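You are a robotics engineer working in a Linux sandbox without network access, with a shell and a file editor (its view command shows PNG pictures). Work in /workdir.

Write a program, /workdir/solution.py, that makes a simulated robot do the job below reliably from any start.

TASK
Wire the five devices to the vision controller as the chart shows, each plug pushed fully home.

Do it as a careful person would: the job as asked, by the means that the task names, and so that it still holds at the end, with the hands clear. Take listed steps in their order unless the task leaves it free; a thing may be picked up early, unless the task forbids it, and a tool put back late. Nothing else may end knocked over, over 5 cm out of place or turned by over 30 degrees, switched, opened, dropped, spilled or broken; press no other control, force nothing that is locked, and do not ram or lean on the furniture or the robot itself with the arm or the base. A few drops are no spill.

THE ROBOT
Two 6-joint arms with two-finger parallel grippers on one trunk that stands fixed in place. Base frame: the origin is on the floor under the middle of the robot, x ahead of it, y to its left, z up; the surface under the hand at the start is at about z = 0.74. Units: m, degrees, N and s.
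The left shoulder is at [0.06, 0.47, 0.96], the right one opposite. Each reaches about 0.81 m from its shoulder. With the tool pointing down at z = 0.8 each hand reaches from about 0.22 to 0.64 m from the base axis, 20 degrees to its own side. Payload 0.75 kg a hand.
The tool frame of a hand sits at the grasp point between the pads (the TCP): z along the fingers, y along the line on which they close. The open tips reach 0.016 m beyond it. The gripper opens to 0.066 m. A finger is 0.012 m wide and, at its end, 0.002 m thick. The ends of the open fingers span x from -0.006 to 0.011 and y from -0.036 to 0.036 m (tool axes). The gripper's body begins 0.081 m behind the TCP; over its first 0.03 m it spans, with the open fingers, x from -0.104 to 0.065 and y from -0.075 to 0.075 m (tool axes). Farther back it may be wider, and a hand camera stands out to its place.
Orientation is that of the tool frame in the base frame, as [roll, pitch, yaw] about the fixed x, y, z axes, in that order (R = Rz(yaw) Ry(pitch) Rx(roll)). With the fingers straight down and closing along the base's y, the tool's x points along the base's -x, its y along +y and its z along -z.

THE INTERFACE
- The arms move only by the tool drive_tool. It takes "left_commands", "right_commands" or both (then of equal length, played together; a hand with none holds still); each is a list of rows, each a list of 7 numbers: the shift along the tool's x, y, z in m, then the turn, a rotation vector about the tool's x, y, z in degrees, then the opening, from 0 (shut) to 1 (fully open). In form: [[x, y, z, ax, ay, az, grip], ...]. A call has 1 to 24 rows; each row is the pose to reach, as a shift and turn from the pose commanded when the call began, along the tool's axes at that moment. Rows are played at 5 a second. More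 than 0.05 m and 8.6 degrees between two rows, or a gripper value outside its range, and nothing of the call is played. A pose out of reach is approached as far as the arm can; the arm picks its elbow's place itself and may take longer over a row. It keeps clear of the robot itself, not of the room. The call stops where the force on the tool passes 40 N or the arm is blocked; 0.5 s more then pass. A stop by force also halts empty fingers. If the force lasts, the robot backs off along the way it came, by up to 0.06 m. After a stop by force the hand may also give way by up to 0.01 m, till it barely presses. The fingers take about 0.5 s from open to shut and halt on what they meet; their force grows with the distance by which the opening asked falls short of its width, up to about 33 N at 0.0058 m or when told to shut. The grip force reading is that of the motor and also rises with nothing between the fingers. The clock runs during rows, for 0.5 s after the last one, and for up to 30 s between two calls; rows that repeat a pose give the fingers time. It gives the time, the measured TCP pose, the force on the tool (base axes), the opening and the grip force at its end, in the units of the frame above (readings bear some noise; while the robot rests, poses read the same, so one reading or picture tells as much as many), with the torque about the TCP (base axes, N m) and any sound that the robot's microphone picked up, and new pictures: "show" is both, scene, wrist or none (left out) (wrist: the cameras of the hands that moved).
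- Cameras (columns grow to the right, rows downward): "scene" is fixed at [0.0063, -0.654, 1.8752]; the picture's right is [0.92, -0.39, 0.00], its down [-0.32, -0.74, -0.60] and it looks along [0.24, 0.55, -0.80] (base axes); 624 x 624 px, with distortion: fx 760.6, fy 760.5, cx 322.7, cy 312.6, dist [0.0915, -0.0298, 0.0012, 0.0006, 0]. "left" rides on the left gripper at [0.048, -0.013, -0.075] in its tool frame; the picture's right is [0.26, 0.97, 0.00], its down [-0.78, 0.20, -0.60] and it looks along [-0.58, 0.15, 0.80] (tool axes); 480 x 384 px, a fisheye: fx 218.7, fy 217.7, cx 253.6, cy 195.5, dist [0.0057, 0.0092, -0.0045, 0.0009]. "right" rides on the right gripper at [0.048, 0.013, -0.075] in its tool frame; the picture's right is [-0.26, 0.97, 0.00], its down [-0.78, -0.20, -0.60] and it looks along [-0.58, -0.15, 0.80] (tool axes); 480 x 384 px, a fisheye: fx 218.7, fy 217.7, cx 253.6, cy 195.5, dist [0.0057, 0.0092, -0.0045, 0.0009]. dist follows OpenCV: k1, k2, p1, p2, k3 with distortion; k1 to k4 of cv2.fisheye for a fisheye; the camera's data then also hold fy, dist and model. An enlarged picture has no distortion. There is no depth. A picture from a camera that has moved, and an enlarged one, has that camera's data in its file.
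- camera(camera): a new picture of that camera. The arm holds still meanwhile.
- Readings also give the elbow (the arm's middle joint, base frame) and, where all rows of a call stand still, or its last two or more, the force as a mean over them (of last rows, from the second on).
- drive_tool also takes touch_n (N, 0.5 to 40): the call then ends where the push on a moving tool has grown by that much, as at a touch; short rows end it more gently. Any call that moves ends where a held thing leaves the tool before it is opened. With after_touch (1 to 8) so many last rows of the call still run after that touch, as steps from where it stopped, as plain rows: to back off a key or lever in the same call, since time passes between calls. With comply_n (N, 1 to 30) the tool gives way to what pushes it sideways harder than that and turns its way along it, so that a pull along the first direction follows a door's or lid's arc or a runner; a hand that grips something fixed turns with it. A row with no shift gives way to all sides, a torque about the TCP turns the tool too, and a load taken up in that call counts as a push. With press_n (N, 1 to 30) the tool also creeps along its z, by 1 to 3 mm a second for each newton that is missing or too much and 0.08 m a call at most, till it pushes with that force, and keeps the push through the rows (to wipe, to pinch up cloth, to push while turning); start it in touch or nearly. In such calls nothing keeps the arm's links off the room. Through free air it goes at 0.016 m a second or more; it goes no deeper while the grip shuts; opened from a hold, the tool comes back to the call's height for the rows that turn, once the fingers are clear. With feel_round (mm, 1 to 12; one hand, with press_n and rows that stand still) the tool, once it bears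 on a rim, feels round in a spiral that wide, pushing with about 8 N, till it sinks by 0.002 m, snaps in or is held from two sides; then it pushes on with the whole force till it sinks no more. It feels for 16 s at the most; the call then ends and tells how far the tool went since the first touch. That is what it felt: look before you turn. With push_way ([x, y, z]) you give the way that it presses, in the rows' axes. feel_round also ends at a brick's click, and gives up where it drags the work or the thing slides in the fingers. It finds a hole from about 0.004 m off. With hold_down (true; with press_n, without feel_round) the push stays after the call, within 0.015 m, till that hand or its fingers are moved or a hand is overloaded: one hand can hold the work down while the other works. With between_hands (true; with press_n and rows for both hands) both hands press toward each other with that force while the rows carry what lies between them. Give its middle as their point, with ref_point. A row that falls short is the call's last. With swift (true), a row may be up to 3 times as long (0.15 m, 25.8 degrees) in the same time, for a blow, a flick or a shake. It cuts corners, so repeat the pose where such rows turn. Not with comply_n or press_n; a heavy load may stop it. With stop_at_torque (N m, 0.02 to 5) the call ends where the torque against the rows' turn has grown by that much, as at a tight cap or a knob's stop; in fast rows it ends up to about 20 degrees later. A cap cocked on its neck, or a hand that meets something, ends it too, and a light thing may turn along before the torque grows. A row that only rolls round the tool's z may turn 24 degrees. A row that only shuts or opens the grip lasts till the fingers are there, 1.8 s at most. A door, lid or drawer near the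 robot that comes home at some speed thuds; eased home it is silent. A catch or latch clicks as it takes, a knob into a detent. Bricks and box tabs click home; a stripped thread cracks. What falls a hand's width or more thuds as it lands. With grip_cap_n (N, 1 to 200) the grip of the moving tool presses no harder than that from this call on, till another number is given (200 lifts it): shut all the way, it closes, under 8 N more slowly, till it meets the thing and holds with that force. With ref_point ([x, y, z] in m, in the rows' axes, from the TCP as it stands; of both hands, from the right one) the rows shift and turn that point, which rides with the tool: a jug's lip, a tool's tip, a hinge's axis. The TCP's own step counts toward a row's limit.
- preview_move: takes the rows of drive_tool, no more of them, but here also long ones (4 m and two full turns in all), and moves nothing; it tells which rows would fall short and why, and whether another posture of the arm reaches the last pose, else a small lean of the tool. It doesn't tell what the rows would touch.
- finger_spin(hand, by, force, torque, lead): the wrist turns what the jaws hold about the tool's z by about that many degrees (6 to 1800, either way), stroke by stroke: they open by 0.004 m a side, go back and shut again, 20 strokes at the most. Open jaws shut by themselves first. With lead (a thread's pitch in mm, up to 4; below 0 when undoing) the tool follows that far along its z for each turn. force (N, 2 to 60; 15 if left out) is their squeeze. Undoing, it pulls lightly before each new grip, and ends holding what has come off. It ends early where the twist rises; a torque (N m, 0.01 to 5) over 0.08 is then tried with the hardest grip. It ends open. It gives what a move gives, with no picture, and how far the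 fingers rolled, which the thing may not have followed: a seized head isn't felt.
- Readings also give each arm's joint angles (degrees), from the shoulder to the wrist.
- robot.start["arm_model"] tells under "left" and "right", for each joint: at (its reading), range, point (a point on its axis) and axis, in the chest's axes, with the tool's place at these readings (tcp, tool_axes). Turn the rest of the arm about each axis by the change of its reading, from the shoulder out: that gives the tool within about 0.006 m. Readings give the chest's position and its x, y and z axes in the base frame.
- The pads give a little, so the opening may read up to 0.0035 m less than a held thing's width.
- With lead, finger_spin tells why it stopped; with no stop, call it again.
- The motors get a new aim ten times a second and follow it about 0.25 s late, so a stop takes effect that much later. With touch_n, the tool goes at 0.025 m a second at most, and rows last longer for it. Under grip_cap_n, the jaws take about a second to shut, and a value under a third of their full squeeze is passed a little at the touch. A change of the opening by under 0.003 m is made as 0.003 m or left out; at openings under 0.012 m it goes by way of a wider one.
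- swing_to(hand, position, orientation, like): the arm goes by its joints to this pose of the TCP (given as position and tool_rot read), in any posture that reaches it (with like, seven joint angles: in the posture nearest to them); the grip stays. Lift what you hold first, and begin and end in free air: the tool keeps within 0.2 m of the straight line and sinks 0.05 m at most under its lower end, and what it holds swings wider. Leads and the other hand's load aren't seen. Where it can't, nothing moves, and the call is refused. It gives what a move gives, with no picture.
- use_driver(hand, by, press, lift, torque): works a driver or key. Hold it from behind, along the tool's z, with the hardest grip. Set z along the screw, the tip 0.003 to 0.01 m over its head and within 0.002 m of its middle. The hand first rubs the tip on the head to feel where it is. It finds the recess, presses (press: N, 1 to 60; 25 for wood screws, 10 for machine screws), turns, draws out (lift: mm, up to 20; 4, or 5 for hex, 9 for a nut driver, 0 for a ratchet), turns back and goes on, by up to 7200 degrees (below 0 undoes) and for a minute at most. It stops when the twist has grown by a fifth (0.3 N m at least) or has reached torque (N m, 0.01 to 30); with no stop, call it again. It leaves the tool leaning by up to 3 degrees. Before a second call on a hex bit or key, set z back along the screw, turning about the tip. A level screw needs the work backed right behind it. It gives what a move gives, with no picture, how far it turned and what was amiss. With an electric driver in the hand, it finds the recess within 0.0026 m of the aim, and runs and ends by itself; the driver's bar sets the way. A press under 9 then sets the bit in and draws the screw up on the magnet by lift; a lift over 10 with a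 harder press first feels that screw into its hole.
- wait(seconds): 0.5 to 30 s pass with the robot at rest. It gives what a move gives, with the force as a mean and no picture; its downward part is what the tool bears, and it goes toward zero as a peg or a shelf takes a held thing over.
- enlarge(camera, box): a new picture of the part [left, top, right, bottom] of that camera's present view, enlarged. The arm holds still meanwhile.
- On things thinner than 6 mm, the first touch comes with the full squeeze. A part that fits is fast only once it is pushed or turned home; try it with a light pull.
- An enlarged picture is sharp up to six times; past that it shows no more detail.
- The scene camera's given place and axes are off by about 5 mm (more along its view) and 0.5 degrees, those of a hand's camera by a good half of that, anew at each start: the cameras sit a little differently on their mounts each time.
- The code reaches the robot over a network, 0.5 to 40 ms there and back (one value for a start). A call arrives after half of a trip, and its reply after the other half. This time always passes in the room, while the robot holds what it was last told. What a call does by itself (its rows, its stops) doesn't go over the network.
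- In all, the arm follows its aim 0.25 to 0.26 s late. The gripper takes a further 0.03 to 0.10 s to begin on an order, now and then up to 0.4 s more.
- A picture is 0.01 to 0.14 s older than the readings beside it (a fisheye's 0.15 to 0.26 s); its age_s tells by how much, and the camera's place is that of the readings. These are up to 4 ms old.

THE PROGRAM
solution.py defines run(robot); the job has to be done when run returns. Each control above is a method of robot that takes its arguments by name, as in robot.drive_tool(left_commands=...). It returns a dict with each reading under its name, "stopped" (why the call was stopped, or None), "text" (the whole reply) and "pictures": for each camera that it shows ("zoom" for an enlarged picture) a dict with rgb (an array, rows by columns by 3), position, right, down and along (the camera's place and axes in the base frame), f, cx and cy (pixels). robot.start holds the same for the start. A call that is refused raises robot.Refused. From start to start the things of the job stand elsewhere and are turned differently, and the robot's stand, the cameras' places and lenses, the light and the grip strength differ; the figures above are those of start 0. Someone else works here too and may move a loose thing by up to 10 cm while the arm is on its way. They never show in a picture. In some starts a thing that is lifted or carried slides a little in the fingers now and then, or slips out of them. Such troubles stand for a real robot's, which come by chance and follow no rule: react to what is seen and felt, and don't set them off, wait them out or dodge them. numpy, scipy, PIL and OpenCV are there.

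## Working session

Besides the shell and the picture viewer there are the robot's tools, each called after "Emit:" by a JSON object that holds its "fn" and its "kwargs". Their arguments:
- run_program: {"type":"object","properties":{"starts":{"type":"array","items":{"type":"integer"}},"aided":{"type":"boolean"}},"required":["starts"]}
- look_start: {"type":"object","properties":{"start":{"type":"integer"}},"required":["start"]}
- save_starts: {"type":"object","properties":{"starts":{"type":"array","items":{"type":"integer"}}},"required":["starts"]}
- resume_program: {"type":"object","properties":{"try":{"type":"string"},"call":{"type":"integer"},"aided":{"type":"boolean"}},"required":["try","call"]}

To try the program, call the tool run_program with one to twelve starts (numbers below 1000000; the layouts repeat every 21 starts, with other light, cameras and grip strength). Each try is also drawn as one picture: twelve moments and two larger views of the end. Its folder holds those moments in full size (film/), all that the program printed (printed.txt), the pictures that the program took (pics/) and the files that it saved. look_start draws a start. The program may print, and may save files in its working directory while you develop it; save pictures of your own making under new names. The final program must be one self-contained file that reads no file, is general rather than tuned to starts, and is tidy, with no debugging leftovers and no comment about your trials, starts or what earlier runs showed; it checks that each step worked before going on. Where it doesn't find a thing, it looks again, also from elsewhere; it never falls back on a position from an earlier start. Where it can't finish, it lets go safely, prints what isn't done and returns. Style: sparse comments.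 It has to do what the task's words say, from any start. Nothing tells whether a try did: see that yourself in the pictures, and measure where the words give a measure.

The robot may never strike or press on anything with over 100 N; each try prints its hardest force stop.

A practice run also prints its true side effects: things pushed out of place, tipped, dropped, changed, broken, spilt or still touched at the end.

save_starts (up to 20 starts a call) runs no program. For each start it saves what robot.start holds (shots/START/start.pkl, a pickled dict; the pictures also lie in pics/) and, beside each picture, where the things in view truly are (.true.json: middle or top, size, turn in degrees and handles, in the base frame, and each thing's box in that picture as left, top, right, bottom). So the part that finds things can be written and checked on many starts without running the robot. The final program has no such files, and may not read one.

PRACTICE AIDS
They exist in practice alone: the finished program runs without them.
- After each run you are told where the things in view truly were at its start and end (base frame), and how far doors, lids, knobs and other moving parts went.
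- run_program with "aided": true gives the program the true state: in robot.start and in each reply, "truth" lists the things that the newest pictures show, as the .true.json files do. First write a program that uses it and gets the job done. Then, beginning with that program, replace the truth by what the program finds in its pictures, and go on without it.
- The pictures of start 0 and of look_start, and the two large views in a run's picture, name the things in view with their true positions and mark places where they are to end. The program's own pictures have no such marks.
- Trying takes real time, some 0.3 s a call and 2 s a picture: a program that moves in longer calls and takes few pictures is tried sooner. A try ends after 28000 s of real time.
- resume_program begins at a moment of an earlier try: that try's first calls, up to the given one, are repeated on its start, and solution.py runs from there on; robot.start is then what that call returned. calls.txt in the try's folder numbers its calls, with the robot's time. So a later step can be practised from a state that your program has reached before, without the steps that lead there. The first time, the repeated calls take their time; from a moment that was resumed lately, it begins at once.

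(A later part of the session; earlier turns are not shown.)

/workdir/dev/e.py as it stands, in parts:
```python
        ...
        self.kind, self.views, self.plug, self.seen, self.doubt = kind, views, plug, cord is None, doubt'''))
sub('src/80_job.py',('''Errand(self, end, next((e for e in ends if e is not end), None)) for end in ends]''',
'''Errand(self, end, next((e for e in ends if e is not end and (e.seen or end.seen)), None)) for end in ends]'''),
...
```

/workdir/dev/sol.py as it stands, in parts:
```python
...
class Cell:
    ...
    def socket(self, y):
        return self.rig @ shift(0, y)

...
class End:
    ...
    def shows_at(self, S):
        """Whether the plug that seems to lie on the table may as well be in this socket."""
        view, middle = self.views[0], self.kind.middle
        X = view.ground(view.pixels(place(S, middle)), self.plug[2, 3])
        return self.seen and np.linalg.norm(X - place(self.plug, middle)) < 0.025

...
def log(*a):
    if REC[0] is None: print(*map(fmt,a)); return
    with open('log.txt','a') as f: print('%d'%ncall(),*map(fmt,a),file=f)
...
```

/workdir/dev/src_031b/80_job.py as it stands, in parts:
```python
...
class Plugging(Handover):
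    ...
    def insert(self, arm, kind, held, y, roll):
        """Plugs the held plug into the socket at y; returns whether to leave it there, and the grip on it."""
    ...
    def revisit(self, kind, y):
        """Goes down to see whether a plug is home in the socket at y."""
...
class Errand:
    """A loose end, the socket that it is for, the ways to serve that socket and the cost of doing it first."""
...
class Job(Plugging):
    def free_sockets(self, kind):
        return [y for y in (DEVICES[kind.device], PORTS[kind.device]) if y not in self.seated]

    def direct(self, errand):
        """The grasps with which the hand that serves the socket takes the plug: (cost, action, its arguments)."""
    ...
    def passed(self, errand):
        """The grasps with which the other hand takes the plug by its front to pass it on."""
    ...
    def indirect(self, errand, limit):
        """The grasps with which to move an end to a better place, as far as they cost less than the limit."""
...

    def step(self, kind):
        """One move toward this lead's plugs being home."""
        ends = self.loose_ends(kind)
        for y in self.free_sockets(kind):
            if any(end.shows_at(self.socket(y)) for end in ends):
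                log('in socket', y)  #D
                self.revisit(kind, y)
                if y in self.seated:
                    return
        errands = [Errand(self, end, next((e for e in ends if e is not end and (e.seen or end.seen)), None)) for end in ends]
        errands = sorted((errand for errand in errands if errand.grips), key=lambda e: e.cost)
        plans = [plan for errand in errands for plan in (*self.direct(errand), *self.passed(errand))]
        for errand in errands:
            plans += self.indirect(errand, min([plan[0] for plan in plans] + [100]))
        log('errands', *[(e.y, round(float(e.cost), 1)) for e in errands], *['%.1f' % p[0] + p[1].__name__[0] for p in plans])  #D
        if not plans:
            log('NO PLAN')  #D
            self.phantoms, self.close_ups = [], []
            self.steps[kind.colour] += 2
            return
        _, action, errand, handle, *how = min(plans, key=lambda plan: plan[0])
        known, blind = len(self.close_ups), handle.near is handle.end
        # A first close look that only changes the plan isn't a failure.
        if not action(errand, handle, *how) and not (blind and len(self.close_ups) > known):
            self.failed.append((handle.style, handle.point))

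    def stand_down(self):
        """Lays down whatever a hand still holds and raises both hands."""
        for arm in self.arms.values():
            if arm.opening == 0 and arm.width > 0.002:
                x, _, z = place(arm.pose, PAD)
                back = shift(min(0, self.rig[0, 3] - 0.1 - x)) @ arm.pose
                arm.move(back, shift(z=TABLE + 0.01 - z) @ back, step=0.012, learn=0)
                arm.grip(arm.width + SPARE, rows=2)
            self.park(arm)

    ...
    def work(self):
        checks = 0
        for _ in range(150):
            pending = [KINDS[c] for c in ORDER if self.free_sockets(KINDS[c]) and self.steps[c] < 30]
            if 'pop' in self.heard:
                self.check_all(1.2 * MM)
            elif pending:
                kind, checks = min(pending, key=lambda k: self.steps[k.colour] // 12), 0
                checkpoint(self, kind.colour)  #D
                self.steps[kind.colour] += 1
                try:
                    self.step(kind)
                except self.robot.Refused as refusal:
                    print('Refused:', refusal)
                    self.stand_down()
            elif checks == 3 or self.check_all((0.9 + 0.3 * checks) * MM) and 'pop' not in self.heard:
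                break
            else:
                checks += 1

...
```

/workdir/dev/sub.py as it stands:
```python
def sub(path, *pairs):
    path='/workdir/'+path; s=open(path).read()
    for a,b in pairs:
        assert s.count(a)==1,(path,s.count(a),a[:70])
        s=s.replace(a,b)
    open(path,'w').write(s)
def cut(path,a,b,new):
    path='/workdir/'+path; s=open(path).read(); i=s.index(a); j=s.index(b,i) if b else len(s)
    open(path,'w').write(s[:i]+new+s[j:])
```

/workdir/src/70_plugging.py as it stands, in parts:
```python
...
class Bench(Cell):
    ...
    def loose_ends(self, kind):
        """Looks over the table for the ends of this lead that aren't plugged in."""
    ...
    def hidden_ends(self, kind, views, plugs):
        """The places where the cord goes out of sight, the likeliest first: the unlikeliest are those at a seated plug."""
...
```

View /workdir/view/b.png

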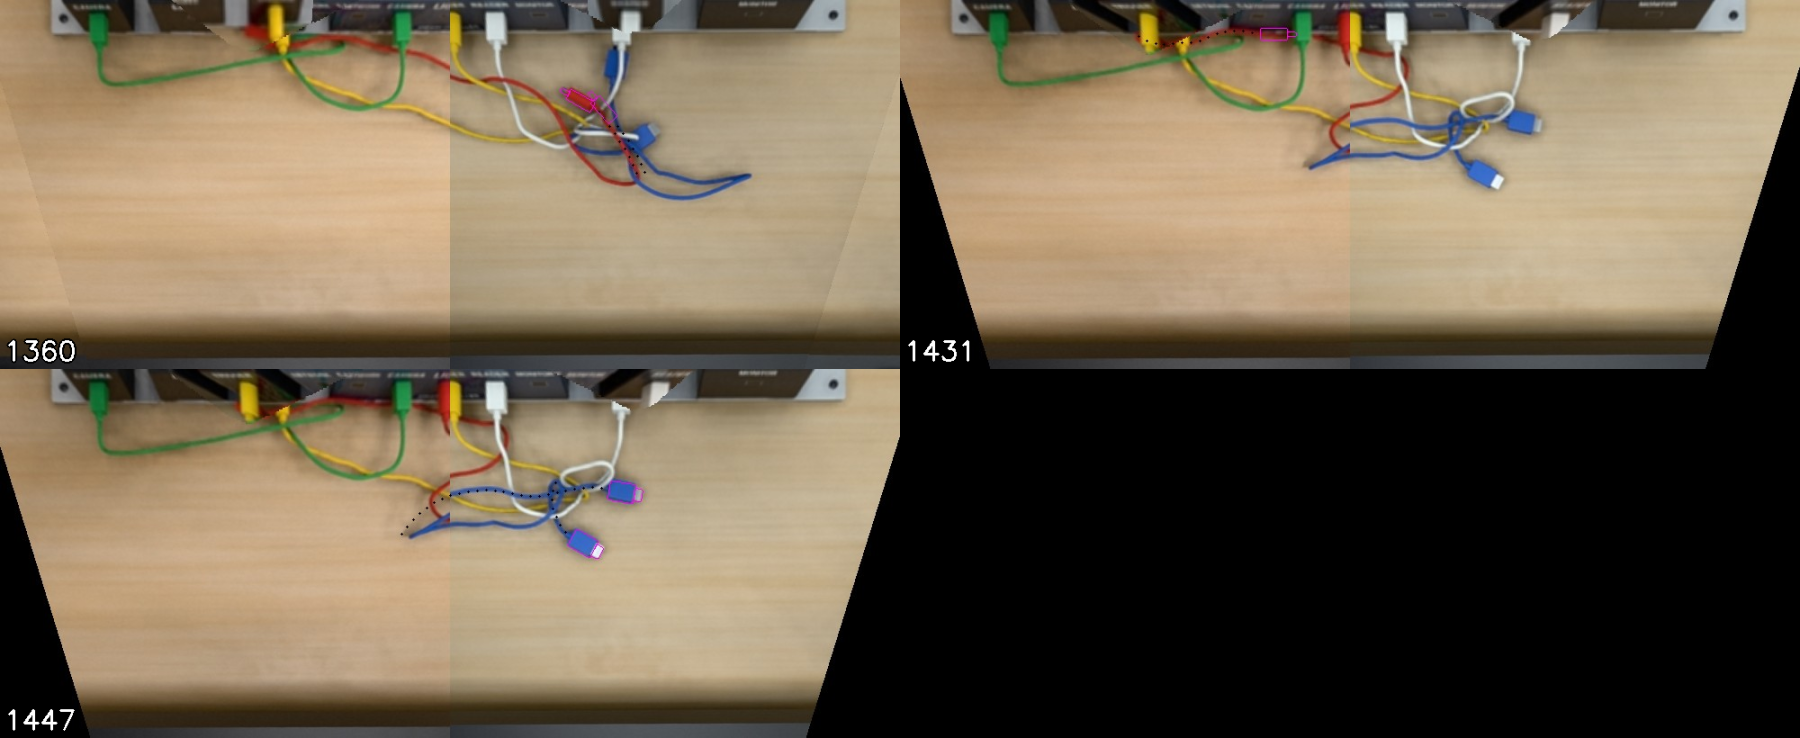

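```bash
cd /workdir; python3 - <<'E'
import sys; sys.path.insert(0,'dev')
from sub import *
cut('src/80_job.py','    def step(self, kind):','    def stand_down(','''    def plans(self, ends):
        """What can be done with these ends: (cost, action, its arguments)."""
        errands = [Errand(self, end, next((e for e in ends if e is not end and (e.seen or end.seen)), None)) for end in ends]
        errands = sorted((errand for errand in errands if errand.grips), key=lambda e: e.cost)
        plans = [plan for errand in errands for plan in (*self.direct(errand), *self.passed(errand))]
        for errand in errands:
            plans += self.indirect(errand, min([plan[0] for plan in plans] + [100]))
        log('errands', *[(e.y, round(float(e.cost), 1)) for e in errands], *['%.1f' % p[0] + p[1].__name__[0] for p in plans])  #D
        return plans

    def step(self, kind):
        """One move toward this lead's plugs being home."""
        ends = self.loose_ends(kind)
        for y in self.free_sockets(kind):
            if any(end.shows_at(self.socket(y)) for end in ends):
                log('in socket', y)  #D
                self.revisit(kind, y)
                if y in self.seated:
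                    return
        plans = self.plans(ends)
        if not plans and any(end.seen for end in ends):
            plans = self.plans(self.hidden_ends(kind, ends[0].views, []))
        if not plans:
            log('NO PLAN')  #D
            self.phantoms, self.close_ups = [], []
            self.steps[kind.colour] += 3
            return
        _, action, errand, handle, *how = min(plans, key=lambda plan: plan[0])
        known, blind = len(self.close_ups), handle.near is handle.end
        # A first close look that only changes the plan isn't a failure.
        if not action(errand, handle, *how) and not (blind and len(self.close_ups) > known):
            self.failed.append((handle.style, handle.point))

''')
sub('src/80_job.py',("self.steps[c] < 30]","self.steps[c] < 44]"))
E
python3 build.py dev/full.py; cd dev; python3 t22.py 031 122:1431 58:545; cd ..; cat src/10_geometry.py src/21_face.py; cut -c1-200 src/20_glyphs.py
```

```text
122:1431 4s errands (0.28, 0.0) || errands (0.28, 0.0) (0.28, 5.0) (0.28, 10) (0.28, 25) 21r || MOVE red left 0.28 [444 -27 -65] tow 0.065 [20 0.0] to [420 120 -68]
58:545 3s errands (0.375, 10) 20r || MOVE green left 0.375 [426 58 -27] tow 0.115 [10 0.0] to [300 90 -8.6]
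from contextlib import suppress
from functools import cache, lru_cache
from itertools import product

import cv2
import numpy as np
from scipy.spatial.transform import Rotation

MM = 0.001
DEG = np.pi / 180
HANDS = ('left', 'right')
SIDE = {'left': 1.0, 'right': -1.0}
TABLE = 0.74


# ---------------------------------------------------------------- geometry

def frame(R=None, p=(0, 0, 0)):
    T = np.eye(4)
    if R is not None:
        T[:3, :3] = R
    T[:3, 3] = p
    return T


def shift(x=0.0, y=0.0, z=0.0):
    return frame(None, (x, y, z))


def turn(axis, angle):
    c, s = np.cos(angle), np.sin(angle)
    i, j = (axis + 1) % 3, (axis + 2) % 3
    T = np.eye(4)
    T[i, i], T[i, j], T[j, i], T[j, j] = c, -s, s, c
    return T


def inv(T):
    return frame(T[:3, :3].T, -T[:3, :3].T @ T[:3, 3])


def place(T, X):
    return np.asarray(X, float) @ T[:3, :3].T + T[:3, 3]


def twist(d):
    return frame(cv2.Rodrigues(np.array(d[3:6], float))[0], d[:3])


def untwist(T):
    return np.r_[T[:3, 3], Rotation.from_matrix(T[:3, :3]).as_rotvec()]


def unit(v):
    return v / (np.linalg.norm(v, axis=-1, keepdims=True) + 1e-12)


def wrap(a):
    return (a + np.pi) % (2 * np.pi) - np.pi


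def heading(T):
    return np.arctan2(T[1, 0], T[0, 0])


def roll_of(T):
    """The roll of a thing that is the same either way up."""
    return wrap(2 * np.arctan2(T[2, 1], T[2, 2])) / 2


def spread(length, angle):
    """Information on a pose that is known to within these lengths and angles."""
    return np.diag(1 / np.r_[np.broadcast_to(length, 3), np.broadcast_to(angle, 3)] ** 2)


def adjoint(T):
    R = T[:3, :3]
    return np.block([[R, np.cross(T[:3, 3], R.T).T], [np.zeros((3, 3)), R]])


def level(P):
    return frame(None, P[:3, 3]) @ turn(2, heading(P))


def tool_axes(pitch, yaw=0.0, lean=0.0):
    """Fingers down, tipped by pitch toward the heading yaw and rolled by lean about it."""
    return turn(2, yaw) @ turn(0, lean) @ turn(1, np.pi - pitch)


# ---------------------------------------------------------------- kinematics

UPPER, BEND, FORE, REACH = np.hypot(0.3, 0.05955), np.arctan2(0.05955, 0.3), 0.3, 0.19975


def shoulder(hand):
    return np.array([0.06, 0.47 * SIDE[hand], 0.96])


def links(hand, q):
    """Frames at the elbow, the wrist and the tool."""
    elbow = frame(None, shoulder(hand)) @ turn(2, q[0]) @ turn(1, q[1] + BEND) @ shift(z=UPPER)
    wrist = elbow @ turn(1, q[2] - BEND) @ shift(z=FORE) @ turn(2, q[3])
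    return elbow, wrist, wrist @ turn(1, q[4]) @ turn(2, q[5]) @ shift(z=REACH)


def forward(hand, q):
    return links(hand, q)[2]


def joints(hand, T):
    w = T[:3, 3] - REACH * T[:3, 2] - shoulder(hand)
    d = np.linalg.norm(w)
    if not 0.1 < d < UPPER + FORE - 1e-4:
        return None
    waist, slope = np.arctan2(w[1], w[0]), np.arctan2(np.hypot(w[0], w[1]), w[2])
    upper = slope - np.arccos((UPPER ** 2 + d * d - FORE ** 2) / (2 * UPPER * d)) - BEND
    fore = slope + np.arccos((FORE ** 2 + d * d - UPPER ** 2) / (2 * FORE * d))
    M = (turn(2, waist) @ turn(1, fore)).T @ T
    return np.array([waist, upper, fore - upper, np.arctan2(M[1, 2], M[0, 2]),
                     np.arccos(np.clip(M[2, 2], -1, 1)), np.arctan2(M[2, 1], -M[2, 0])])


# ---------------------------------------------------------------- pictures

class Picture:
    def __init__(self, data):
        self.rgb = np.ascontiguousarray(data['rgb'])
        self.gray = self.rgb.astype(np.float32).mean(2)
        self.f = np.array([data['f'], data.get('fy', data['f'])])
        self.c = np.array([data['cx'], data['cy']])
        self.fisheye = data.get('model') == 'fisheye'
        self.k = data.get('dist')
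        u, _, v = np.linalg.svd(np.array([data['right'], data['down'], data['along']]).T)
        self.pose = frame(u @ v, data['position'])

    def stretch(self, t):
        k, t2 = self.k, t * t
        return 1 + t2 * (k[0] + t2 * (k[1] + t2 * (k[2] + t2 * k[3])))

    def project(self, X):
        if not self.fisheye:
            return X[..., :2] / np.maximum(X[..., 2:], 1e-4) * self.f + self.c
        r = np.hypot(X[..., :1], X[..., 1:2]) + 1e-12
        t = np.arctan2(r, X[..., 2:])
        return X[..., :2] * (t * self.stretch(t) / r) * self.f + self.c

    def rays(self, uv):
        v = (np.asarray(uv, float) - self.c) / self.f
        if not self.fisheye:
            return unit(np.concatenate([v, np.ones_like(v[..., :1])], -1))
        t = r = np.hypot(v[..., :1], v[..., 1:]) + 1e-12
        for _ in range(6):
            t = r / self.stretch(t)
        return np.concatenate([v / r * np.sin(t), np.cos(t)], -1)

    def inside(self, uv, margin=2):
        return ((uv > margin) & (uv < np.array(self.gray.shape[::-1]) - 1 - margin)).all(-1)

    def sample(self, X, image=None):
        uv = self.project(X).astype(np.float32)
        return cv2.remap(self.gray if image is None else image, uv[..., 0], uv[..., 1], cv2.INTER_LINEAR)
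# word: letter height, height over the socket, left edges of the letters, half size of the socket's outline (mm)
WORDS = {
    'NETWORK': (4.96, 18.16, (-18.28, -13.11, -8.67, -4.44, 2.68, 8.36, 13.52), (6.84, 4.89)),
    'CAMERA': (5.74, 18.16, (-18.1, -12.27, -5.92, 1.1, 6.59, 12.21), (6.84, 4.89)),
    'LIGHT': (7.63, 18.1, (-15.92, -9.25, -6.37, 2.4, 9.83), (3.59,)),
    'TRIGGER': (5.73, 18.19, (-18.59, -13.1, -7.26, -5.14, 1.2, 7.73, 13.25), (2.61,)),
    'READER': (6.03, 18.21, (-17.9, -11.59, -6.31, 0.46, 6.62, 12.47), (7.0, 3.17)),
    'MONITOR': (5.48, 18.05, (-17.94, -11.65, -5.23, 0.47, 2.2, 7.09, 13.32), (8.0, 3.15)),
    'VISIONCONTROLLER': (5.23, -23.93, (-39.66, -34.19, -32.36, -27.2, -25.31, -19.31, -12.08, -6.79, -0.8, 4.23,
                                        9.21, 14.3, 20.29, 24.85, 29.4, 34.39), ()),
}
PORTS = {'NETWORK': 0.11, 'CAMERA': 0.066, 'LIGHT': 0.022, 'TRIGGER': -0.022, 'READER': -0.066, 'MONITOR': -0.11}
DEVICES = {'CAMERA': 0.375, 'LIGHT': 0.28, 'TRIGGER': 0.188, 'READER': -0.195, 'MONITOR': -0.33}
LABELS = [*PORTS.items(), *DEVICES.items(), ('VISIONCONTROLLER', 0.0)]
SOCKET_Z = 0.782
DOT = 0.1 * MM


@cache
def lettering(word):
    """The word and its socket's outline as an image centred on the socket, DOT to the pixel."""
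    cap, z, edges, outline = WORDS[word]
    nx, nz = (250 if outline else 470), 320
    fine = np.zeros((4 * (2 * nz + 1), 4 * (2 * nx + 1)), np.uint8)
    for letter, x in zip(word, edges):
        loops = [np.array(s.split(), float).reshape(-1, 2) for s in GLYPHS[letter].split(',')]
        loops = [((p - [0, 30]) * cap / 60 + [x, -z]) * 10 + [nx + 0.375, nz + 0.375] for p in loops]
        cv2.fillPoly(fine, [np.round(p * 64).astype(np.int32) for p in loops], 255, cv2.LINE_8, 4)
    image = cv2.resize(fine, None, fx=0.25, fy=0.25, interpolation=cv2.INTER_AREA) / np.float32(255)
    if outline:
        X, Z = np.meshgrid(np.arange(-nx, nx + 1) / 10, np.arange(-nz, nz + 1) / 10)
        d = np.hypot(X, Z) - outline[0] if len(outline) == 1 else np.maximum(abs(X) - outline[0], abs(Z) - outline[1])
        image += (0.65 * np.exp(-0.5 * (d / 0.25) ** 2)).astype(np.float32)
    return image


@lru_cache(10)
def blurred(word, dots):
    return cv2.GaussianBlur(lettering(word), (0, 0), dots)


def face_grid(y, z, ny, nz, step):
    Y, Z = np.meshgrid(y - np.arange(-ny, ny + 1) * step, z - np.arange(-nz, nz + 1) * step)
    return np.stack([0 * Y, Y, Z], -1)


def pattern(word, y, z, ny, nz, step, blur):
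    image = blurred(word, round(1.3 ** round(np.log(blur / DOT) / np.log(1.3)), 2))
    uv = ((np.array(image.shape[::-1]) - 1) / 2 - face_grid(y, z, ny, nz, step)[..., 1:] / DOT).astype(np.float32)
    return cv2.remap(image, uv[..., 0], uv[..., 1], cv2.INTER_LINEAR)


def patches(word):
    z, outline = WORDS[word][1] * MM, WORDS[word][3]
    if not outline:
        return [(y * MM, z, 0.005, 0.0038) for y in range(-36, 37, 8)]
    socket = [(0, 0, 0.0055, 0.0055)] if len(outline) == 1 else [(y, 0, 0.0045, 0.007) for y in (-0.006, 0.006)]
    return [(y * MM, z, 0.0045, 0.0055) for y in range(-15, 16, 6)] + socket


def match_patch(pic, rig, word, y0, patch, search):
    """Where a bit of lettering shows: its place on the rig, its ray, its spread and its score."""
    y, z, hy, hz = patch
    X = np.array([0, y0 + y, z])
    v = place(rig, X)
    if v[2] < 0.5 * np.linalg.norm(v) or v @ rig[:3, 0] < 0.35 * np.linalg.norm(v):
        return None
    uv = pic.project(place(rig, X + np.array([[0, 0, 0], [0, MM, 0], [0, 0, MM], [0, hy, hz], [0, -hy, hz],
                                              [0, hy, -hz], [0, -hy, -hz]])))
    pixel = MM / np.sqrt(np.linalg.norm(uv[1] - uv[0]) * np.linalg.norm(uv[2] - uv[0]))
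    if not pic.inside(uv).all() or pixel > 0.9 * MM:
        return None
    step = max(0.15 * MM, 0.6 * pixel)
    ny, nz, n = int(hy / step), int(hz / step), int(search / step) + 2
    seen = pic.sample(place(rig, face_grid(X[1], z, ny + n, nz + n, step)))
    s = cv2.matchTemplate(seen, pattern(word, y, z, ny, nz, step, np.hypot(0.14 * MM, 1.1 * pixel)), cv2.TM_CCOEFF_NORMED)
    j, i = np.unravel_index(s.argmax(), s.shape)
    if min(i, j) == 0 or max(i, j) == 2 * n or s[j, i] < 0.78:
        return None
    s = s[j - 1:j + 2, i - 1:i + 2].astype(float)
    cross = (s[2, 2] + s[0, 0] - s[2, 0] - s[0, 2]) / 4
    curve = -np.array([[s[1] @ [1, -2, 1], cross], [cross, s[:, 1] @ [1, -2, 1]]])
    if np.linalg.eigvalsh(curve)[0] < 1e-4:
        return None
    d = np.clip(np.linalg.solve(curve, np.array([s[1, 2] - s[1, 0], s[2, 1] - s[0, 1]]) / 2), -1, 1) + [i - n, j - n]
    sigma = max(0.04 * MM, 0.2 * pixel) * (1 + 8 * (1 - s[1, 1]))
    return np.r_[X, unit(place(rig, X - np.r_[0, d] * step)), sigma]


def match_face(pics, camera, search):
    rig, found = inv(camera), []
    for word, y0 in LABELS:
        for patch in patches(word):
            for pic in pics[::-1]:
                m = match_patch(pic, rig, word, y0, patch, search)
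                if m is not None:
                    found.append(m)
                    break
    return np.array(found).reshape(-1, 7)


def face_error(camera, found):
    c, d = camera[:3, 3], found[:, 3:6] @ camera[:3, :3].T
    return (c - d * c[0] / d[:, :1] - found[:, :3])[:, 1:] / found[:, 6:]


def solve_face(guess, found, prior):
    """Robust camera pose from the matches, with the information that they give on it."""
    d = np.zeros(6)
    for scale in (100, 30, 10, 5, 3, 2, 2, 2, 2):
        camera = guess @ twist(d)
        e = face_error(camera, found)
        w = np.repeat((1 + (e ** 2).sum(1) / scale ** 2) ** (-1.0 if scale > 3 else -2.0), 2)
        J = np.stack([(face_error(camera @ twist(k * 1e-6), found) - e).ravel() for k in np.eye(6)], 1) / 1e-6
        info = J.T @ (J * w[:, None])
        d -= np.linalg.solve(info + prior, J.T @ (w * e.ravel()) + prior @ d)
    return guess @ twist(d), info, found[np.linalg.norm(e, axis=1) < 3]


def fit_face(pics, guess, prior, searches=(0.004, 0.0012)):
    camera = guess
    for search in searches:
        found = match_face(pics, camera, search)
        if len(found) < 2:
            return guess, np.zeros((6, 6)), found[:0]
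        camera, info, good = solve_face(guess, found, prior)
    return camera, info, good


def search_face(pic, guess):
    """The camera's pose on the rig from a guess that may be some centimetres and degrees off."""
    step, rig, c = 0.6 * MM, inv(guess), guess[:3, 3]
    way = guess[:3, :3] @ pic.rays(np.array(pic.gray.shape[::-1]) / 2)
    middle = np.array([0, *(c - c[0] * way / way[0])[1:]])
    kernel = np.ones((int(pic.f[0] * 0.025) | 1,) * 2, np.uint8)
    ground = cv2.morphologyEx(pic.gray, cv2.MORPH_OPEN, kernel)
    strokes = (np.minimum(pic.gray - ground, 90) * (ground < 130)).astype(np.float32)
    grid = face_grid(0, 0, int(0.12 / step), int(0.08 / step), step)
    grain = np.random.default_rng(0).random(grid.shape[:2], np.float32) * 8
    shapes = {word: pattern(word, 0, 0.018, 35, 9, step, 0.6 * MM) for word in PORTS}
    hits = []
    for scale in np.exp(np.arange(-0.24, 0.25, 0.04)):
        for angle in np.arange(-9, 10, 3) * DEG:
            points = scale * place(turn(0, angle), grid) + middle
            seen = pic.sample(place(rig, points), strokes) + grain
            for word, shape in shapes.items():
                s = cv2.matchTemplate(seen, shape, cv2.TM_CCOEFF_NORMED)
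                j, i = np.unravel_index(s.argmax(), s.shape)
                hits.append((s[j, i], word, scale, angle, points[j + 9, i + 35]))
    best = guess, np.zeros((6, 6)), []
    for _, word, scale, angle, X in sorted(hits, key=lambda h: -h[0])[:10]:
        for y in (y for name, y in LABELS if name == word and abs(y - X[1]) < 0.19):
            start = shift(0, y, 0.018) @ turn(0, -angle) @ frame(guess[:3, :3], (c - X) / scale)
            fit = fit_face([pic], start, spread(0.02, 0.2), (0.005, 0.003, 0.0012))
            if len(fit[2]) > len(best[2]):
                best = fit
        if len(best[2]) >= 20:
            break
    return best


# ---------------------------------------------------------------- the lettered faces of the rig
# Rig frame: origin on the controller's face at socket height, x into the face, y to the left.

GLYPHS = {
    'A': '0 60 22 0 37 0 59 60 46 60 41 45 18 45 13 60, 29 10 21 35 38 35',
    'C': '30 -1 44 2 52 9 55 16 44 19 39 12 30 9 19 12 13 21 13 37 18 47 30 51 40 48 45 40 56 44 49 55 30 61 12 56 3 47 0 30 3 14 13 3',
    'D': '0 0 22 0 38 3 49 12 53 30 49 46 39 57 24 60 0 60, 13 10 24 10 35 13 40 22 40 37 35 47 24 50 13 50',
    'E': '0 0 47 0 47 10 13 10 13 25 45 25 45 34 13 34 13 50 49 50 49 60 0 60',
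    'G': '31 -1 45 2 54 9 57 15 45 18 40 12 31 9 19 12 13 22 13 37 19 48 31 51 40 49 46 46 46 38 32 38 32 29 58 29 58 51 46 58 30 61 13 56 3 46 0 30 3 14 14 3',
    'H': '0 0 13 0 13 24 39 24 39 0 51 0 51 60 39 60 39 34 13 34 13 60 0 60',
    'I': '0 0 13 0 13 60 0 60',
    'K': '0 0 13 0 13 27 40 0 54 0 29 25 56 60 42 60 20 32 13 38 13 60 0 60',
    'L': '0 0 13 0 13 50 45 50 45 60 0 60',
    'M': '0 0 17 0 31 46 44 0 61 0 61 60 50 60 50 11 35 60 26 60 11 11 11 60 0 60',
    'N': '0 0 14 0 40 45 40 0 51 0 51 60 37 60 11 14 11 60 0 60',
    'O': '30 -1 47 3 57 13 61 30 57 46 46 57 30 61 14 57 3 46 0 30 3 13 14 3, 30 9 42 13 48 23 48 37 42 47 30 51 19 47 13 37 13 23 19 13',
    'R': '0 0 30 0 43 2 50 9 52 18 49 29 39 35 55 60 41 60 27 37 13 37 13 60 0 60, 13 10 29 10 37 12 39 18 37 25 29 27 13 27',
    'S': '25 -1 41 2 49 14 37 16 33 10 25 8 16 11 14 16 18 21 40 27 49 35 50 46 43 57 25 61 8 57 0 45 12 43 17 50 26 51 35 49 38 43 34 37 11 31 3 23 2 12 10 2',
    'T': '0 0 51 0 51 10 32 10 32 60 19 60 19 10 0 10',
    'V': '0 0 13 0 28 48 44 0 57 0 35 60 22 60',
    'W': '0 0 13 0 23 48 34 0 48 0 59 48 69 0 82 0 67 60 52 60 41 13 30 60 16 60',
}
```

```bash
cd /workdir; cat src/30_plugs.py src/40_space.py src/50_arm.py
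```

```text
# ---------------------------------------------------------------- plugs in pictures
# Plug frame: origin at the middle of the body's front, x along the nose, y across its width.

class Kind:
    def __init__(self, colour, device, width, height, length, nose, boot, round_body=False):
        self.colour, self.device, self.round = colour, device, round_body
        self.width, self.height, self.length = width * MM, height * MM, length * MM
        self.nose, self.boot = np.array(nose) * MM, np.array(boot) * MM
        self.tip, self.reach = self.nose[0], abs(DEVICES[device] - PORTS[device]) + 0.37
        self.middle = np.array([-self.length / 2, 0, 0])
        self.build()

    def build(self):
        L, r = self.length, self.width / 2
        if self.round:
            self.body = rings((0, r - 0.6 * MM), (-0.6 * MM, r), (-L + 0.9 * MM, r), (-L, r - 0.9 * MM))
            n, s = self.nose[0], self.nose[1] / 2
            self.pin = rings((0, s), (n - 2 * MM, s), (n, s - 1.0 * MM))
        else:
            self.body = rounded_box(np.array([L, self.width, self.height]) / 2, 1.3 * MM) + self.middle
            n, half = self.nose[0], self.nose[1:] / 2
            self.pin = np.array([[x, a * (half[0] - c), b * (half[1] - c)] for x, c in ((0, 0), (n - 2 * MM, 0), (n, 1.2 * MM))
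                                 for a in (-1, 1) for b in (-1, 1)])
        end, r = -L - self.boot[0], self.boot[1] / 2
        self.sleeve = rings((-L, r), (end + 1.2 * MM, r), (end, r - 1.2 * MM))
        self.stub = rings((end, 2.3 * MM), (end - 12 * MM, 2.3 * MM))


def rings(*sections):
    a = np.arange(32) * np.pi / 16
    return np.concatenate([np.c_[np.full(32, x), r * np.cos(a), r * np.sin(a)] for x, r in sections])


def rounded_box(half, radius):
    signs = np.array([[a, b, c] for a in (-1, 1) for b in (-1, 1) for c in (-1, 1)])
    ways = unit(np.array([[a, b, c] for a in range(3) for b in range(3) for c in range(3) if max(a, b, c) == 2], float))
    return (signs[:, None] * (half - radius + radius * ways)).reshape(-1, 3)


KINDS = {k.colour: k for k in (
    Kind('green', 'CAMERA', 15, 14, 28, (13, 11.7, 8), (8, 7.5)),
    Kind('red', 'LIGHT', 13, 13, 30, (10, 5.5, 5.5), (8, 7.5), True),
    Kind('yellow', 'TRIGGER', 13, 13, 30, (14, 3.5, 3.5), (8, 7.5), True),
    Kind('white', 'READER', 18, 12, 28, (9, 12, 4.5), (8, 7.5)),
    Kind('blue', 'MONITOR', 21, 12, 28, (9, 14, 4.5), (8, 7.5)),
)}


class BOOT:
    """The sleeve behind a plug's body, which stands clear of the table."""
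    width, height, round = 7.5 * MM, 12 * MM, True


class CORD:
    """A short piece of a lead's cord."""
    width = height = 4.6 * MM
    round = True
    body = rings((-0.004, width / 2), (0.004, width / 2))[::4]


def ramp(x, low, high):
    return np.clip((x - low) / (high - low), 0, 1)


def likeness(rgb, colour, wood):
    """How much each pixel looks like that colour, 0 to 1; wood is the table's colour in the same camera."""
    r, g, b = np.moveaxis(rgb.astype(np.float32), -1, 0)
    top = np.maximum(r, np.maximum(g, b))
    scale = top + 0.5 * wood[1]
    if colour == 'dark':
        return ramp(top / wood[0], 0.5, 0.3)
    if colour == 'white':
        warmth = (wood[0] - wood[2]) / (wood[0] + 0.5 * wood[1])
        return (ramp(0.9 * warmth - (r - b) / scale, 0.037, 0.087)
                * ramp((top - np.minimum(r, g)) / scale, 0.2, 0.14) * ramp(top / wood[1], 0.35, 0.55))
    if colour == 'red':
        return ramp((r - g - np.maximum(g - b, 0)) / scale, 0.1, 0.24)
    if colour in ('yellow', 'pale yellow'):
        yellowness = (g - b - np.abs(r - g)) / scale - (2 * wood[1] - wood[0] - wood[2]) / (wood[0] + 0.5 * wood[1])
        return ramp(yellowness, 0.09, 0.21) if colour == 'yellow' else ramp(yellowness, 0.07, 0.16)
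    if colour == 'green':
        return ramp((g - np.maximum(r, b)) / scale, 0.02, 0.12)
    if colour == 'pale blue':
        return (ramp((b * 0.7 * wood[0] / wood[2] - r) / scale, 0.05, 0.16) * ramp((b - g) / scale, -0.03, 0.01)
                * ramp(top / wood[1], 0.35, 0.5))
    return ramp((b - r) / scale, 0.22, 0.34) * ramp((b - g) / scale, 0.03, 0.1)


def hull(pic, T, solid):
    X = place(T, solid)
    order = cv2.convexHull((X[:, :2] / np.maximum(X[:, 2:], 1e-3) * 1000).astype(np.float32), returnPoints=False)[:, 0]
    return solid[order], pic.project(X[order])


def covered(uv, polygon, margin):
    edge = np.roll(polygon, -1, 0) - polygon
    normal = unit(np.c_[edge[:, 1], -edge[:, 0]])
    return ((uv[:, None] - polygon) * normal).sum(-1).max(1) < margin


def silhouette(pic, T, solids, covers=(), spacing=6.0):
    """Points along the outline of convex solids, with their pixels and outward normals."""
    hulls = [hull(pic, T, s) for s in solids]
    points = []
    for i, (X, uv) in enumerate(hulls):
        edge = np.roll(uv, -1, 0) - uv
        along = np.r_[0, np.cumsum(np.linalg.norm(edge, axis=1) + 1e-9)]
        at = np.linspace(0, along[-1], int(np.clip(along[-1] / spacing, 12, 300)), endpoint=False)
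        k = np.searchsorted(along, at, 'right') - 1
        P = X[k] + ((at - along[k]) / np.diff(along)[k])[:, None] * (np.roll(X, -1, 0) - X)[k]
        pixel = pic.project(place(T, P))
        keep = pic.inside(pixel, 4)
        for polygon in [h[1] for j, h in enumerate(hulls) if j != i] + list(covers):
            keep &= ~covered(pixel, polygon, 2.0)
        points.append(np.c_[P, pixel, unit(np.c_[edge[k, 1], -edge[k, 0]]), np.full(len(k), i)][keep])
    points = np.concatenate(points)
    return points[:, :3], points[:, 3:5], points[:, 5:7], points[:, 7].astype(int)


def find_edges(pic, uv, normal, reach, like):
    """How far out along each normal the colour ends, and how clearly."""
    n, side = int(reach) + 5, np.c_[-normal[:, 1], normal[:, 0]]
    line = uv[:, None] + np.arange(-n, n + 1)[:, None] * normal[:, None]
    rgb = 0
    for s in (-1, 0, 1):
        at = (line + s * side[:, None]).astype(np.float32)
        rgb = rgb + cv2.remap(pic.rgb, at[..., 0], at[..., 1], cv2.INTER_LINEAR, borderMode=cv2.BORDER_REPLICATE) / np.float32(3)
    total = np.cumsum(like(rgb), 1)
    k = np.arange(5, 2 * n - 4)
    step = (total[:, k - 1] - total[:, k - 5] - total[:, k + 4] + total[:, k]) / 4
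    rows = np.arange(len(uv))
    best = (step - 0.2 * np.abs(k - n) / n).argmax(1)
    slope = np.linalg.norm(np.gradient(rgb, axis=1), axis=-1)
    near = k[best][:, None] + np.arange(-2, 3)
    peak = near[rows, slope[rows[:, None], near].argmax(1)]
    a, b, c = (slope[rows, peak + i] for i in (-1, 0, 1))
    return peak - n + np.clip(0.5 * (a - c) / np.minimum(a - 2 * b + c, -1e-6), -1, 1), step[rows, best]


def fit_outline(pic, guess, prior, outline, like, reaches):
    """Pose in the camera at which outline(T) lies on the picture's edges, its information and its share of hits."""
    d, info, share = np.zeros(6), np.zeros((6, 6)), 0.0
    for reach in reaches:
        X, uv, normal, _ = outline(guess @ twist(d))
        if len(X) < 8:
            return guess, np.zeros((6, 6)), 0.0
        offset, clear = find_edges(pic, uv, normal, reach, like)
        target, sigma = uv + offset[:, None] * normal, max(1.0, reach / 4)

        def error(d):
            return ((pic.project(place(guess @ twist(d), X)) - target) * normal).sum(1)

        for scale in (3 * sigma, 1.5 * sigma, sigma):
            e = error(d)
            J = np.stack([error(d + k * 1e-6) - e for k in np.eye(6)], 1) / 1e-6
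            w = ramp(clear, 0.15, 0.5) / (1 + (e / (2 * scale)) ** 2) ** 2 / (2.5 * sigma) ** 2
            info = J.T @ (J * w[:, None])
            d = d - np.linalg.solve(info + prior, J.T @ (w * e) + prior @ d)
        share = np.mean(ramp(np.abs(error(d)), 3.5, 0.3) * (clear > 0.3))
    return guess @ twist(d), info, share


def plug_outline(pic, kind, covers=()):
    return lambda T: silhouette(pic, T, [kind.body, kind.sleeve], [hull(pic, T, kind.stub)[1], *covers])


def table_grid(low, high, step, z):
    X, Y = np.meshgrid(np.arange(low[0], high[0], step), np.arange(low[1], high[1], step))
    return np.stack([X, Y, np.full_like(X, z)], -1)


def best_lie(like, grid, kind, eye, step=MM):
    """Scores of the plug's shape on a map of its colour, at the best place for each heading."""
    middle = grid[grid.shape[0] // 2, grid.shape[1] // 2]
    slant = (middle - eye)[:2] / (eye - middle)[2]
    n, lies = int(0.044 / step), []
    for yaw in np.arange(36) * 10 * DEG:
        def paint(*solids):
            image = np.zeros((2 * n + 1, 2 * n + 1), np.uint8)
            for solid in solids:
                P = place(turn(2, yaw), solid - kind.middle)
                cv2.fillConvexPoly(image, cv2.convexHull(np.int32(((P[:, :2] + P[:, 2:] * slant) / step + n) * 16)), 1, shift=4)
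            return image
        body, whole = paint(kind.body), paint(kind.body, kind.sleeve, kind.stub)
        tail = whole - body
        free = paint(kind.pin) if kind.colour == 'white' else 0 * body
        rim = cv2.dilate(paint(kind.body, kind.sleeve, kind.pin), np.ones((7, 7), np.uint8)) & ~cv2.dilate(whole | free, np.ones((3, 3), np.uint8)) & 1
        shape = 0.7 * body / body.sum() + 0.3 * tail / max(tail.sum(), 1) - 0.8 * rim / rim.sum()
        score = cv2.matchTemplate(like, shape.astype(np.float32), cv2.TM_CCORR)
        j, i = np.unravel_index(score.argmax(), score.shape)
        lies.append((float(score[j, i]), frame(None, grid[j + n, i + n]) @ turn(2, yaw) @ frame(None, -kind.middle)))
    return lies


def apart(A, B, kind):
    return np.linalg.norm(place(A, kind.middle)[:2] - place(B, kind.middle)[:2])


# ---------------------------------------------------------------- the hand's shape and the room it has

def fingers(width):
    one = np.array([[7.7, 0, 16.2], [7.7, 2, 16.2], [-2.1, 0, 15.8], [-2.1, 2, 15.8], [17.7, 4.4, -30], [17.7, 19.7, -30],
                    [-18.2, 4.4, -30], [-18.2, 18, -30]]) * MM + [0, width / 2 + 0.1 * MM, 0]
    return [one, one * [1, -1, 1]]


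PAD = np.array([0.003, 0, 0.012])


def box_skin(low, high, step=12):
    axes = [np.linspace(a, b, int((b - a) / step) + 2) for a, b in zip(low, high)]
    X = np.stack(np.meshgrid(*axes), -1).reshape(-1, 3)
    return X[((X == low) | (X == high)).sum(1) >= 2] * MM


HOUSING = np.concatenate([box_skin(*b) for b in (
    ((-40, -75, -100), (27, 75, -75)), ((-122, -22, -137), (-68, 22, -93)), ((37, -25, -93), (60, 25, -70)),
    ((-45, -30, -135), (20, 30, -100)), ((-35, -35, -235), (35, 35, -135)))])
FINGER = np.concatenate([box_skin((-31, 4, -75), (26, 30, -46))] +
                        [fingers(0)[0][:4] * (1 - t) + fingers(0)[0][4:] * t for t in np.linspace(0, 1.3, 7)])
# boxes in the rig frame, mm
RIG_BOXES = np.array([
    ((0, -132, -45), (108, 132, 43)), ((0, -223, -45), (54, -167, 32)), ((0, -381, -45), (59, -279, 31)),
    ((47, -418, 24), (88, -242, 83)), ((59, -418, 83), (88, -242, 112)), ((66, -418, 112), (88, -242, 137)),
    ((0, 350, -45), (49, 400, 31)), ((8, 358, 31), (41, 392, 68)), ((0, 242, -45), (73, 318, 44)),
    ((0, 166, -45), (44, 210, 31)), ((3, 162, 31), (36, 214, 78)), ((-4, -440, -45), (117, 430, -37)),
    ((127, -342, -45), (391, 342, 293))]) * MM
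PLATFORM = np.array([((-1, -1, 0.768), (0.175, 1, 0.833))])


def hand_points(width):
    one = FINGER + [0, width / 2, 0]
    return np.concatenate([HOUSING, one, one * [1, -1, 1]])


def box_distance(X, boxes):
    d = np.maximum(boxes[:, 0] - X[:, None], X[:, None] - boxes[:, 1])
    return (np.linalg.norm(np.maximum(d, 0), axis=-1) + np.minimum(d.max(-1), 0)).min()


def ease(q):
    """How far a posture is from the joints' limits and from the stretched elbow and wrist, in radians."""
    if q is None:
        return -1.0
    low, high = np.array([-170, -95, 32, -160, 8, -170]) * DEG, np.array([170, 69, 172, 160, 124, 170]) * DEG
    return np.minimum(q - low, high - q).min()


# ---------------------------------------------------------------- the arms

STIFFNESS = np.array([60.0, 265, 280, 75, 190, 30])


def jacobian(hand, q, point):
    """How a point of the tool moves with each joint."""
    return np.array([place(forward(hand, q + k * 1e-6), point) - place(forward(hand, q), point) for k in np.eye(6)]).T / 1e-6


def trail(hand, q, way):
    """How far the joints rest behind their command after going that way: sag, and friction that grows with the load."""
    elbow, wrist, tool = links(hand, q)
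    outward = turn(2, q[0])[:3, 0]
    moment = np.cross(place(tool, [0, 0, -0.106]) - wrist[:3, 3], [0, 0, -1])
    at_elbow = moment @ elbow[:3, 1] + 1.22 * (wrist - elbow)[:3, 3] @ outward
    at_shoulder = at_elbow + 1.85 * (elbow[:3, 3] - shoulder(hand)) @ outward
    load = np.array([0, at_shoulder, at_elbow, moment @ wrist[:3, 2], moment @ wrist[:3, 1], 0])
    friction = np.array([0.106, 0.122, 0.305, 0.092, 0.145, 0.16]) + np.abs(load) * [0, 0.97, 0.19, 0, 0, 0]
    return (way * friction - load * [0, 1.55, 1.3, 5.0, 2.9, 0]) * DEG


def sweep(hand, q0, q1, step):
    """Postures from q0 to q1, no farther apart than a row may be."""
    n = int(np.abs(q1 - q0).max() / (7 * DEG)) + 1
    while True:
        path = [q0 + (q1 - q0) * i / n for i in range(n + 1)]
        poses = [forward(hand, q) for q in path]
        d = np.array([untwist(inv(A) @ B) for A, B in zip(poses, poses[1:])])
        over = max(np.linalg.norm(d[:, :3], axis=1).max() / step, np.linalg.norm(d[:, 3:], axis=1).max() / (7 * DEG))
        if over <= 1:
            return path[1:]
        n = int(n * over) + 1


class Arm:
    """One arm. Poses are those of the true tool; the readings differ from them by calibrated joint offsets."""

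    def __init__(self, cell, hand):
        self.cell, self.hand = cell, hand
        self.offsets, self.bias, self.fix, self.outlook = np.zeros(6), np.zeros(6), np.eye(4), np.eye(4)
        start = cell.robot.start
        self.note(start)
        self.command, self.opening, self.adrift, self.parked = self.read, self.width, True, False
        self.lens = Picture(start['pictures'][hand])
        self.mount = self.rated_mount = inv(self.read) @ self.lens.pose
        self.wood = np.array([200.0, 165, 125])

    def note(self, reply):
        h = self.hand
        self.width, self.force = reply[h + '_width'], np.array(reply[h + '_contact_force'])
        self.q = np.radians(np.delete(reply[h + '_joint angles'], 2)) * np.where([1, 0, 0, 1, 0, 1], -SIDE[h], 1)
        self.reading(frame(Rotation.from_euler('xyz', reply[h + '_tool_rot'], degrees=True).as_matrix(), reply[h + '_position']))

    def reading(self, T):
        self.read, q = T, joints(self.hand, T)
        if q is not None and np.abs(q - self.q).max() < 5 * DEG:
            self.q = q

    def model(self, q, offsets=None):
        return forward(self.hand, q + (self.offsets if offsets is None else offsets))

    @property
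    def pose(self):
        return self.fix @ self.model(self.q)

    @property
    def camera(self):
        return self.pose @ self.mount

    def stands_at(self, camera):
        """Corrects the pose so that the camera is there."""
        self.fix = camera @ inv(self.mount) @ inv(self.model(self.q))

    def holds(self, kind):
        return self.width > kind.height - 0.004

    def posture(self, T):
        """The readings at which the true tool is at T."""
        q = joints(self.hand, inv(self.fix) @ T)
        return None if q is None else q - self.offsets

    def play(self, poses, opening=None, **options):
        self.opening = self.opening if opening is None else opening
        self.parked, grip = False, float(np.clip(self.opening / 0.066, 0, 1))
        for i in range(0, len(poses), 24):
            steps = [untwist(inv(self.command) @ T) * np.repeat([1, 1 / DEG], 3) for T in poses[i:i + 24]]
            reply = self.cell.call('drive_tool', **{self.hand + '_commands': [[*map(float, s), grip] for s in steps]}, **options)
            self.command = poses[i:i + 24][-1]
            if reply['stopped'] or any('out of reach' in key for key in reply):
                log('STOP', self.hand, reply['stopped'], [(k, v) for k, v in reply.items() if 'out of reach' in k])  #D
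                self.drift()
                return False
        return True

    def drift(self):
        """After a stop the command is only known to be one at which the arm rests where it is."""
        self.command, self.adrift = forward(self.hand, self.q + trail(self.hand, self.q, 0)), True

    def follow(self, postures, hold=1, step=0.03, torque=0.0, way=None, learn=0.6, **options):
        """Goes through the postures, commanded ahead by what the joints trail and by what a load bends them."""
        start = joints(self.hand, self.command)
        corners, last = [self.q if start is None else start], self.q
        self.bias = self.bias * min(1, np.exp(0.2 - np.abs(postures[-1] - last).max() / (15 * DEG)))
        for q in postures:
            going = np.clip((q - last) / (0.03 * DEG), -1, 1) if way is None else way
            corners.append(q + self.bias + trail(self.hand, q, going) + torque / STIFFNESS)
            last = q
        path = [q for a, b in zip(corners, corners[1:]) for q in sweep(self.hand, a, b, step)]
        done = self.play([forward(self.hand, q) for q in path + path[-1:] * hold], **options)
        if done and np.linalg.norm((self.read - forward(self.hand, last))[:3, 3]) < 8 * MM:
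            self.bias = np.clip(self.bias + learn * (last - self.q), -DEG, DEG)
        return done

    def run_up(self, start, T):
        """Comes to T from about start with every joint running one way, so that friction acts alike each time."""
        first, goal = self.posture(start), self.posture(T)
        if first is None or goal is None:
            return None
        way = np.where(goal < first, -1, 1)
        first = goal - way * np.maximum(np.abs(goal - first), 0.5 * DEG)
        self.follow([first, first, goal], step=0.006, learn=0.9)
        return way

    def move(self, *poses, **options):
        postures = [self.posture(T) for T in poses]
        return all(q is not None for q in postures) and self.follow(postures, **options)

    def grip(self, opening, rows=1):
        return self.play([self.command] * rows, opening)

    def feel_round(self, way):
        """Feels for a hole that lies this way in the tool's axes, and stays there in light touch."""
        self.cell.call('drive_tool', **{self.hand + '_commands': [[0] * 7] * 2}, press_n=8, feel_round=3, push_way=way.tolist())
        self.drift()
        self.command = self.command @ frame(None, 0.003 * way)
        self.anchor()

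    def anchor(self):
        """Sets the command outright, since it wanders from call to call and a stop leaves it unknown."""
        q, self.adrift = joints(self.hand, self.command), True
        if q is not None:
            angles = Rotation.from_matrix(self.command[:3, :3]).as_euler('xyz', degrees=True)
            like = np.insert(np.degrees(q) * np.where([1, 0, 0, 1, 0, 1], -SIDE[self.hand], 1), 2, 0)
            with suppress(self.cell.robot.Refused):
                self.cell.call('swing_to', hand=self.hand, position=self.command[:3, 3].tolist(),
                               orientation=angles.tolist(), like=like.tolist())
                self.adrift = False
            if self.adrift: log('REFUSED swing')  #D

    def look(self, at=None, size=120):
        """The whole fisheye picture, or an enlarged one round a point of the room."""
        if at is None:
            pic = Picture(self.cell.call('camera', camera=self.hand)['pictures'][self.hand])
        else:
            middle, size = self.lens.project(place(inv(self.camera), at)), np.array(size)
            corner = np.clip(middle - size / 2, 0, np.array(self.lens.gray.shape[::-1]) - size).astype(int)
            box = [int(v) for v in (*corner, *(corner + size))]
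            pic = Picture(self.cell.call('enlarge', camera=self.hand, box=box)['pictures']['zoom'])
        self.reading(pic.pose @ inv(self.rated_mount))
        return pic

    def finger_covers(self, pic):
        return [hull(pic, inv(self.mount), finger)[1] for finger in fingers(self.width)]

    def find_wood(self, pic):
        """The table's colour in this camera."""
        X = place(inv(self.camera), table_grid((0.2, -0.6), (0.48, 0.6), 0.004, TABLE))
        rgb = pic.sample(X, pic.rgb)[pic.inside(pic.project(X)) & (unit(X)[..., 2] > 0.5)]
        lit = rgb[rgb.max(1) > 90]
        if len(lit) > 300:
            self.wood = np.median(lit, 0)

    def find_mount(self, pic):
        """Where the camera sits on the hand, from the fingertips' outline against the table."""
        def outline(T):
            X, uv, normal, part = silhouette(pic, T, fingers(self.width), spacing=4 if pic.fisheye else 8)
            keep = X[:, 2] > -0.022
            return X[keep], uv[keep], normal[keep], part[keep]

        self.find_wood(pic)
        best = 0, None
        for guess in (self.mount, self.rated_mount):
            T, _, share = fit_outline(pic, inv(guess), spread(0.004, 0.3 * DEG), outline, lambda v: likeness(v, 'dark', self.wood),
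                                      (12, 8, 5, 3, 3) if pic.fisheye else (24, 16, 8, 4, 3))
            best = max(best, (share, inv(T)), key=lambda b: b[0])
        if best[0] > 0.5:
            self.mount = best[1]
        log('mount', self.hand, best[0], inv(self.rated_mount) @ self.mount, self.wood)  #D
        return best[0]
```

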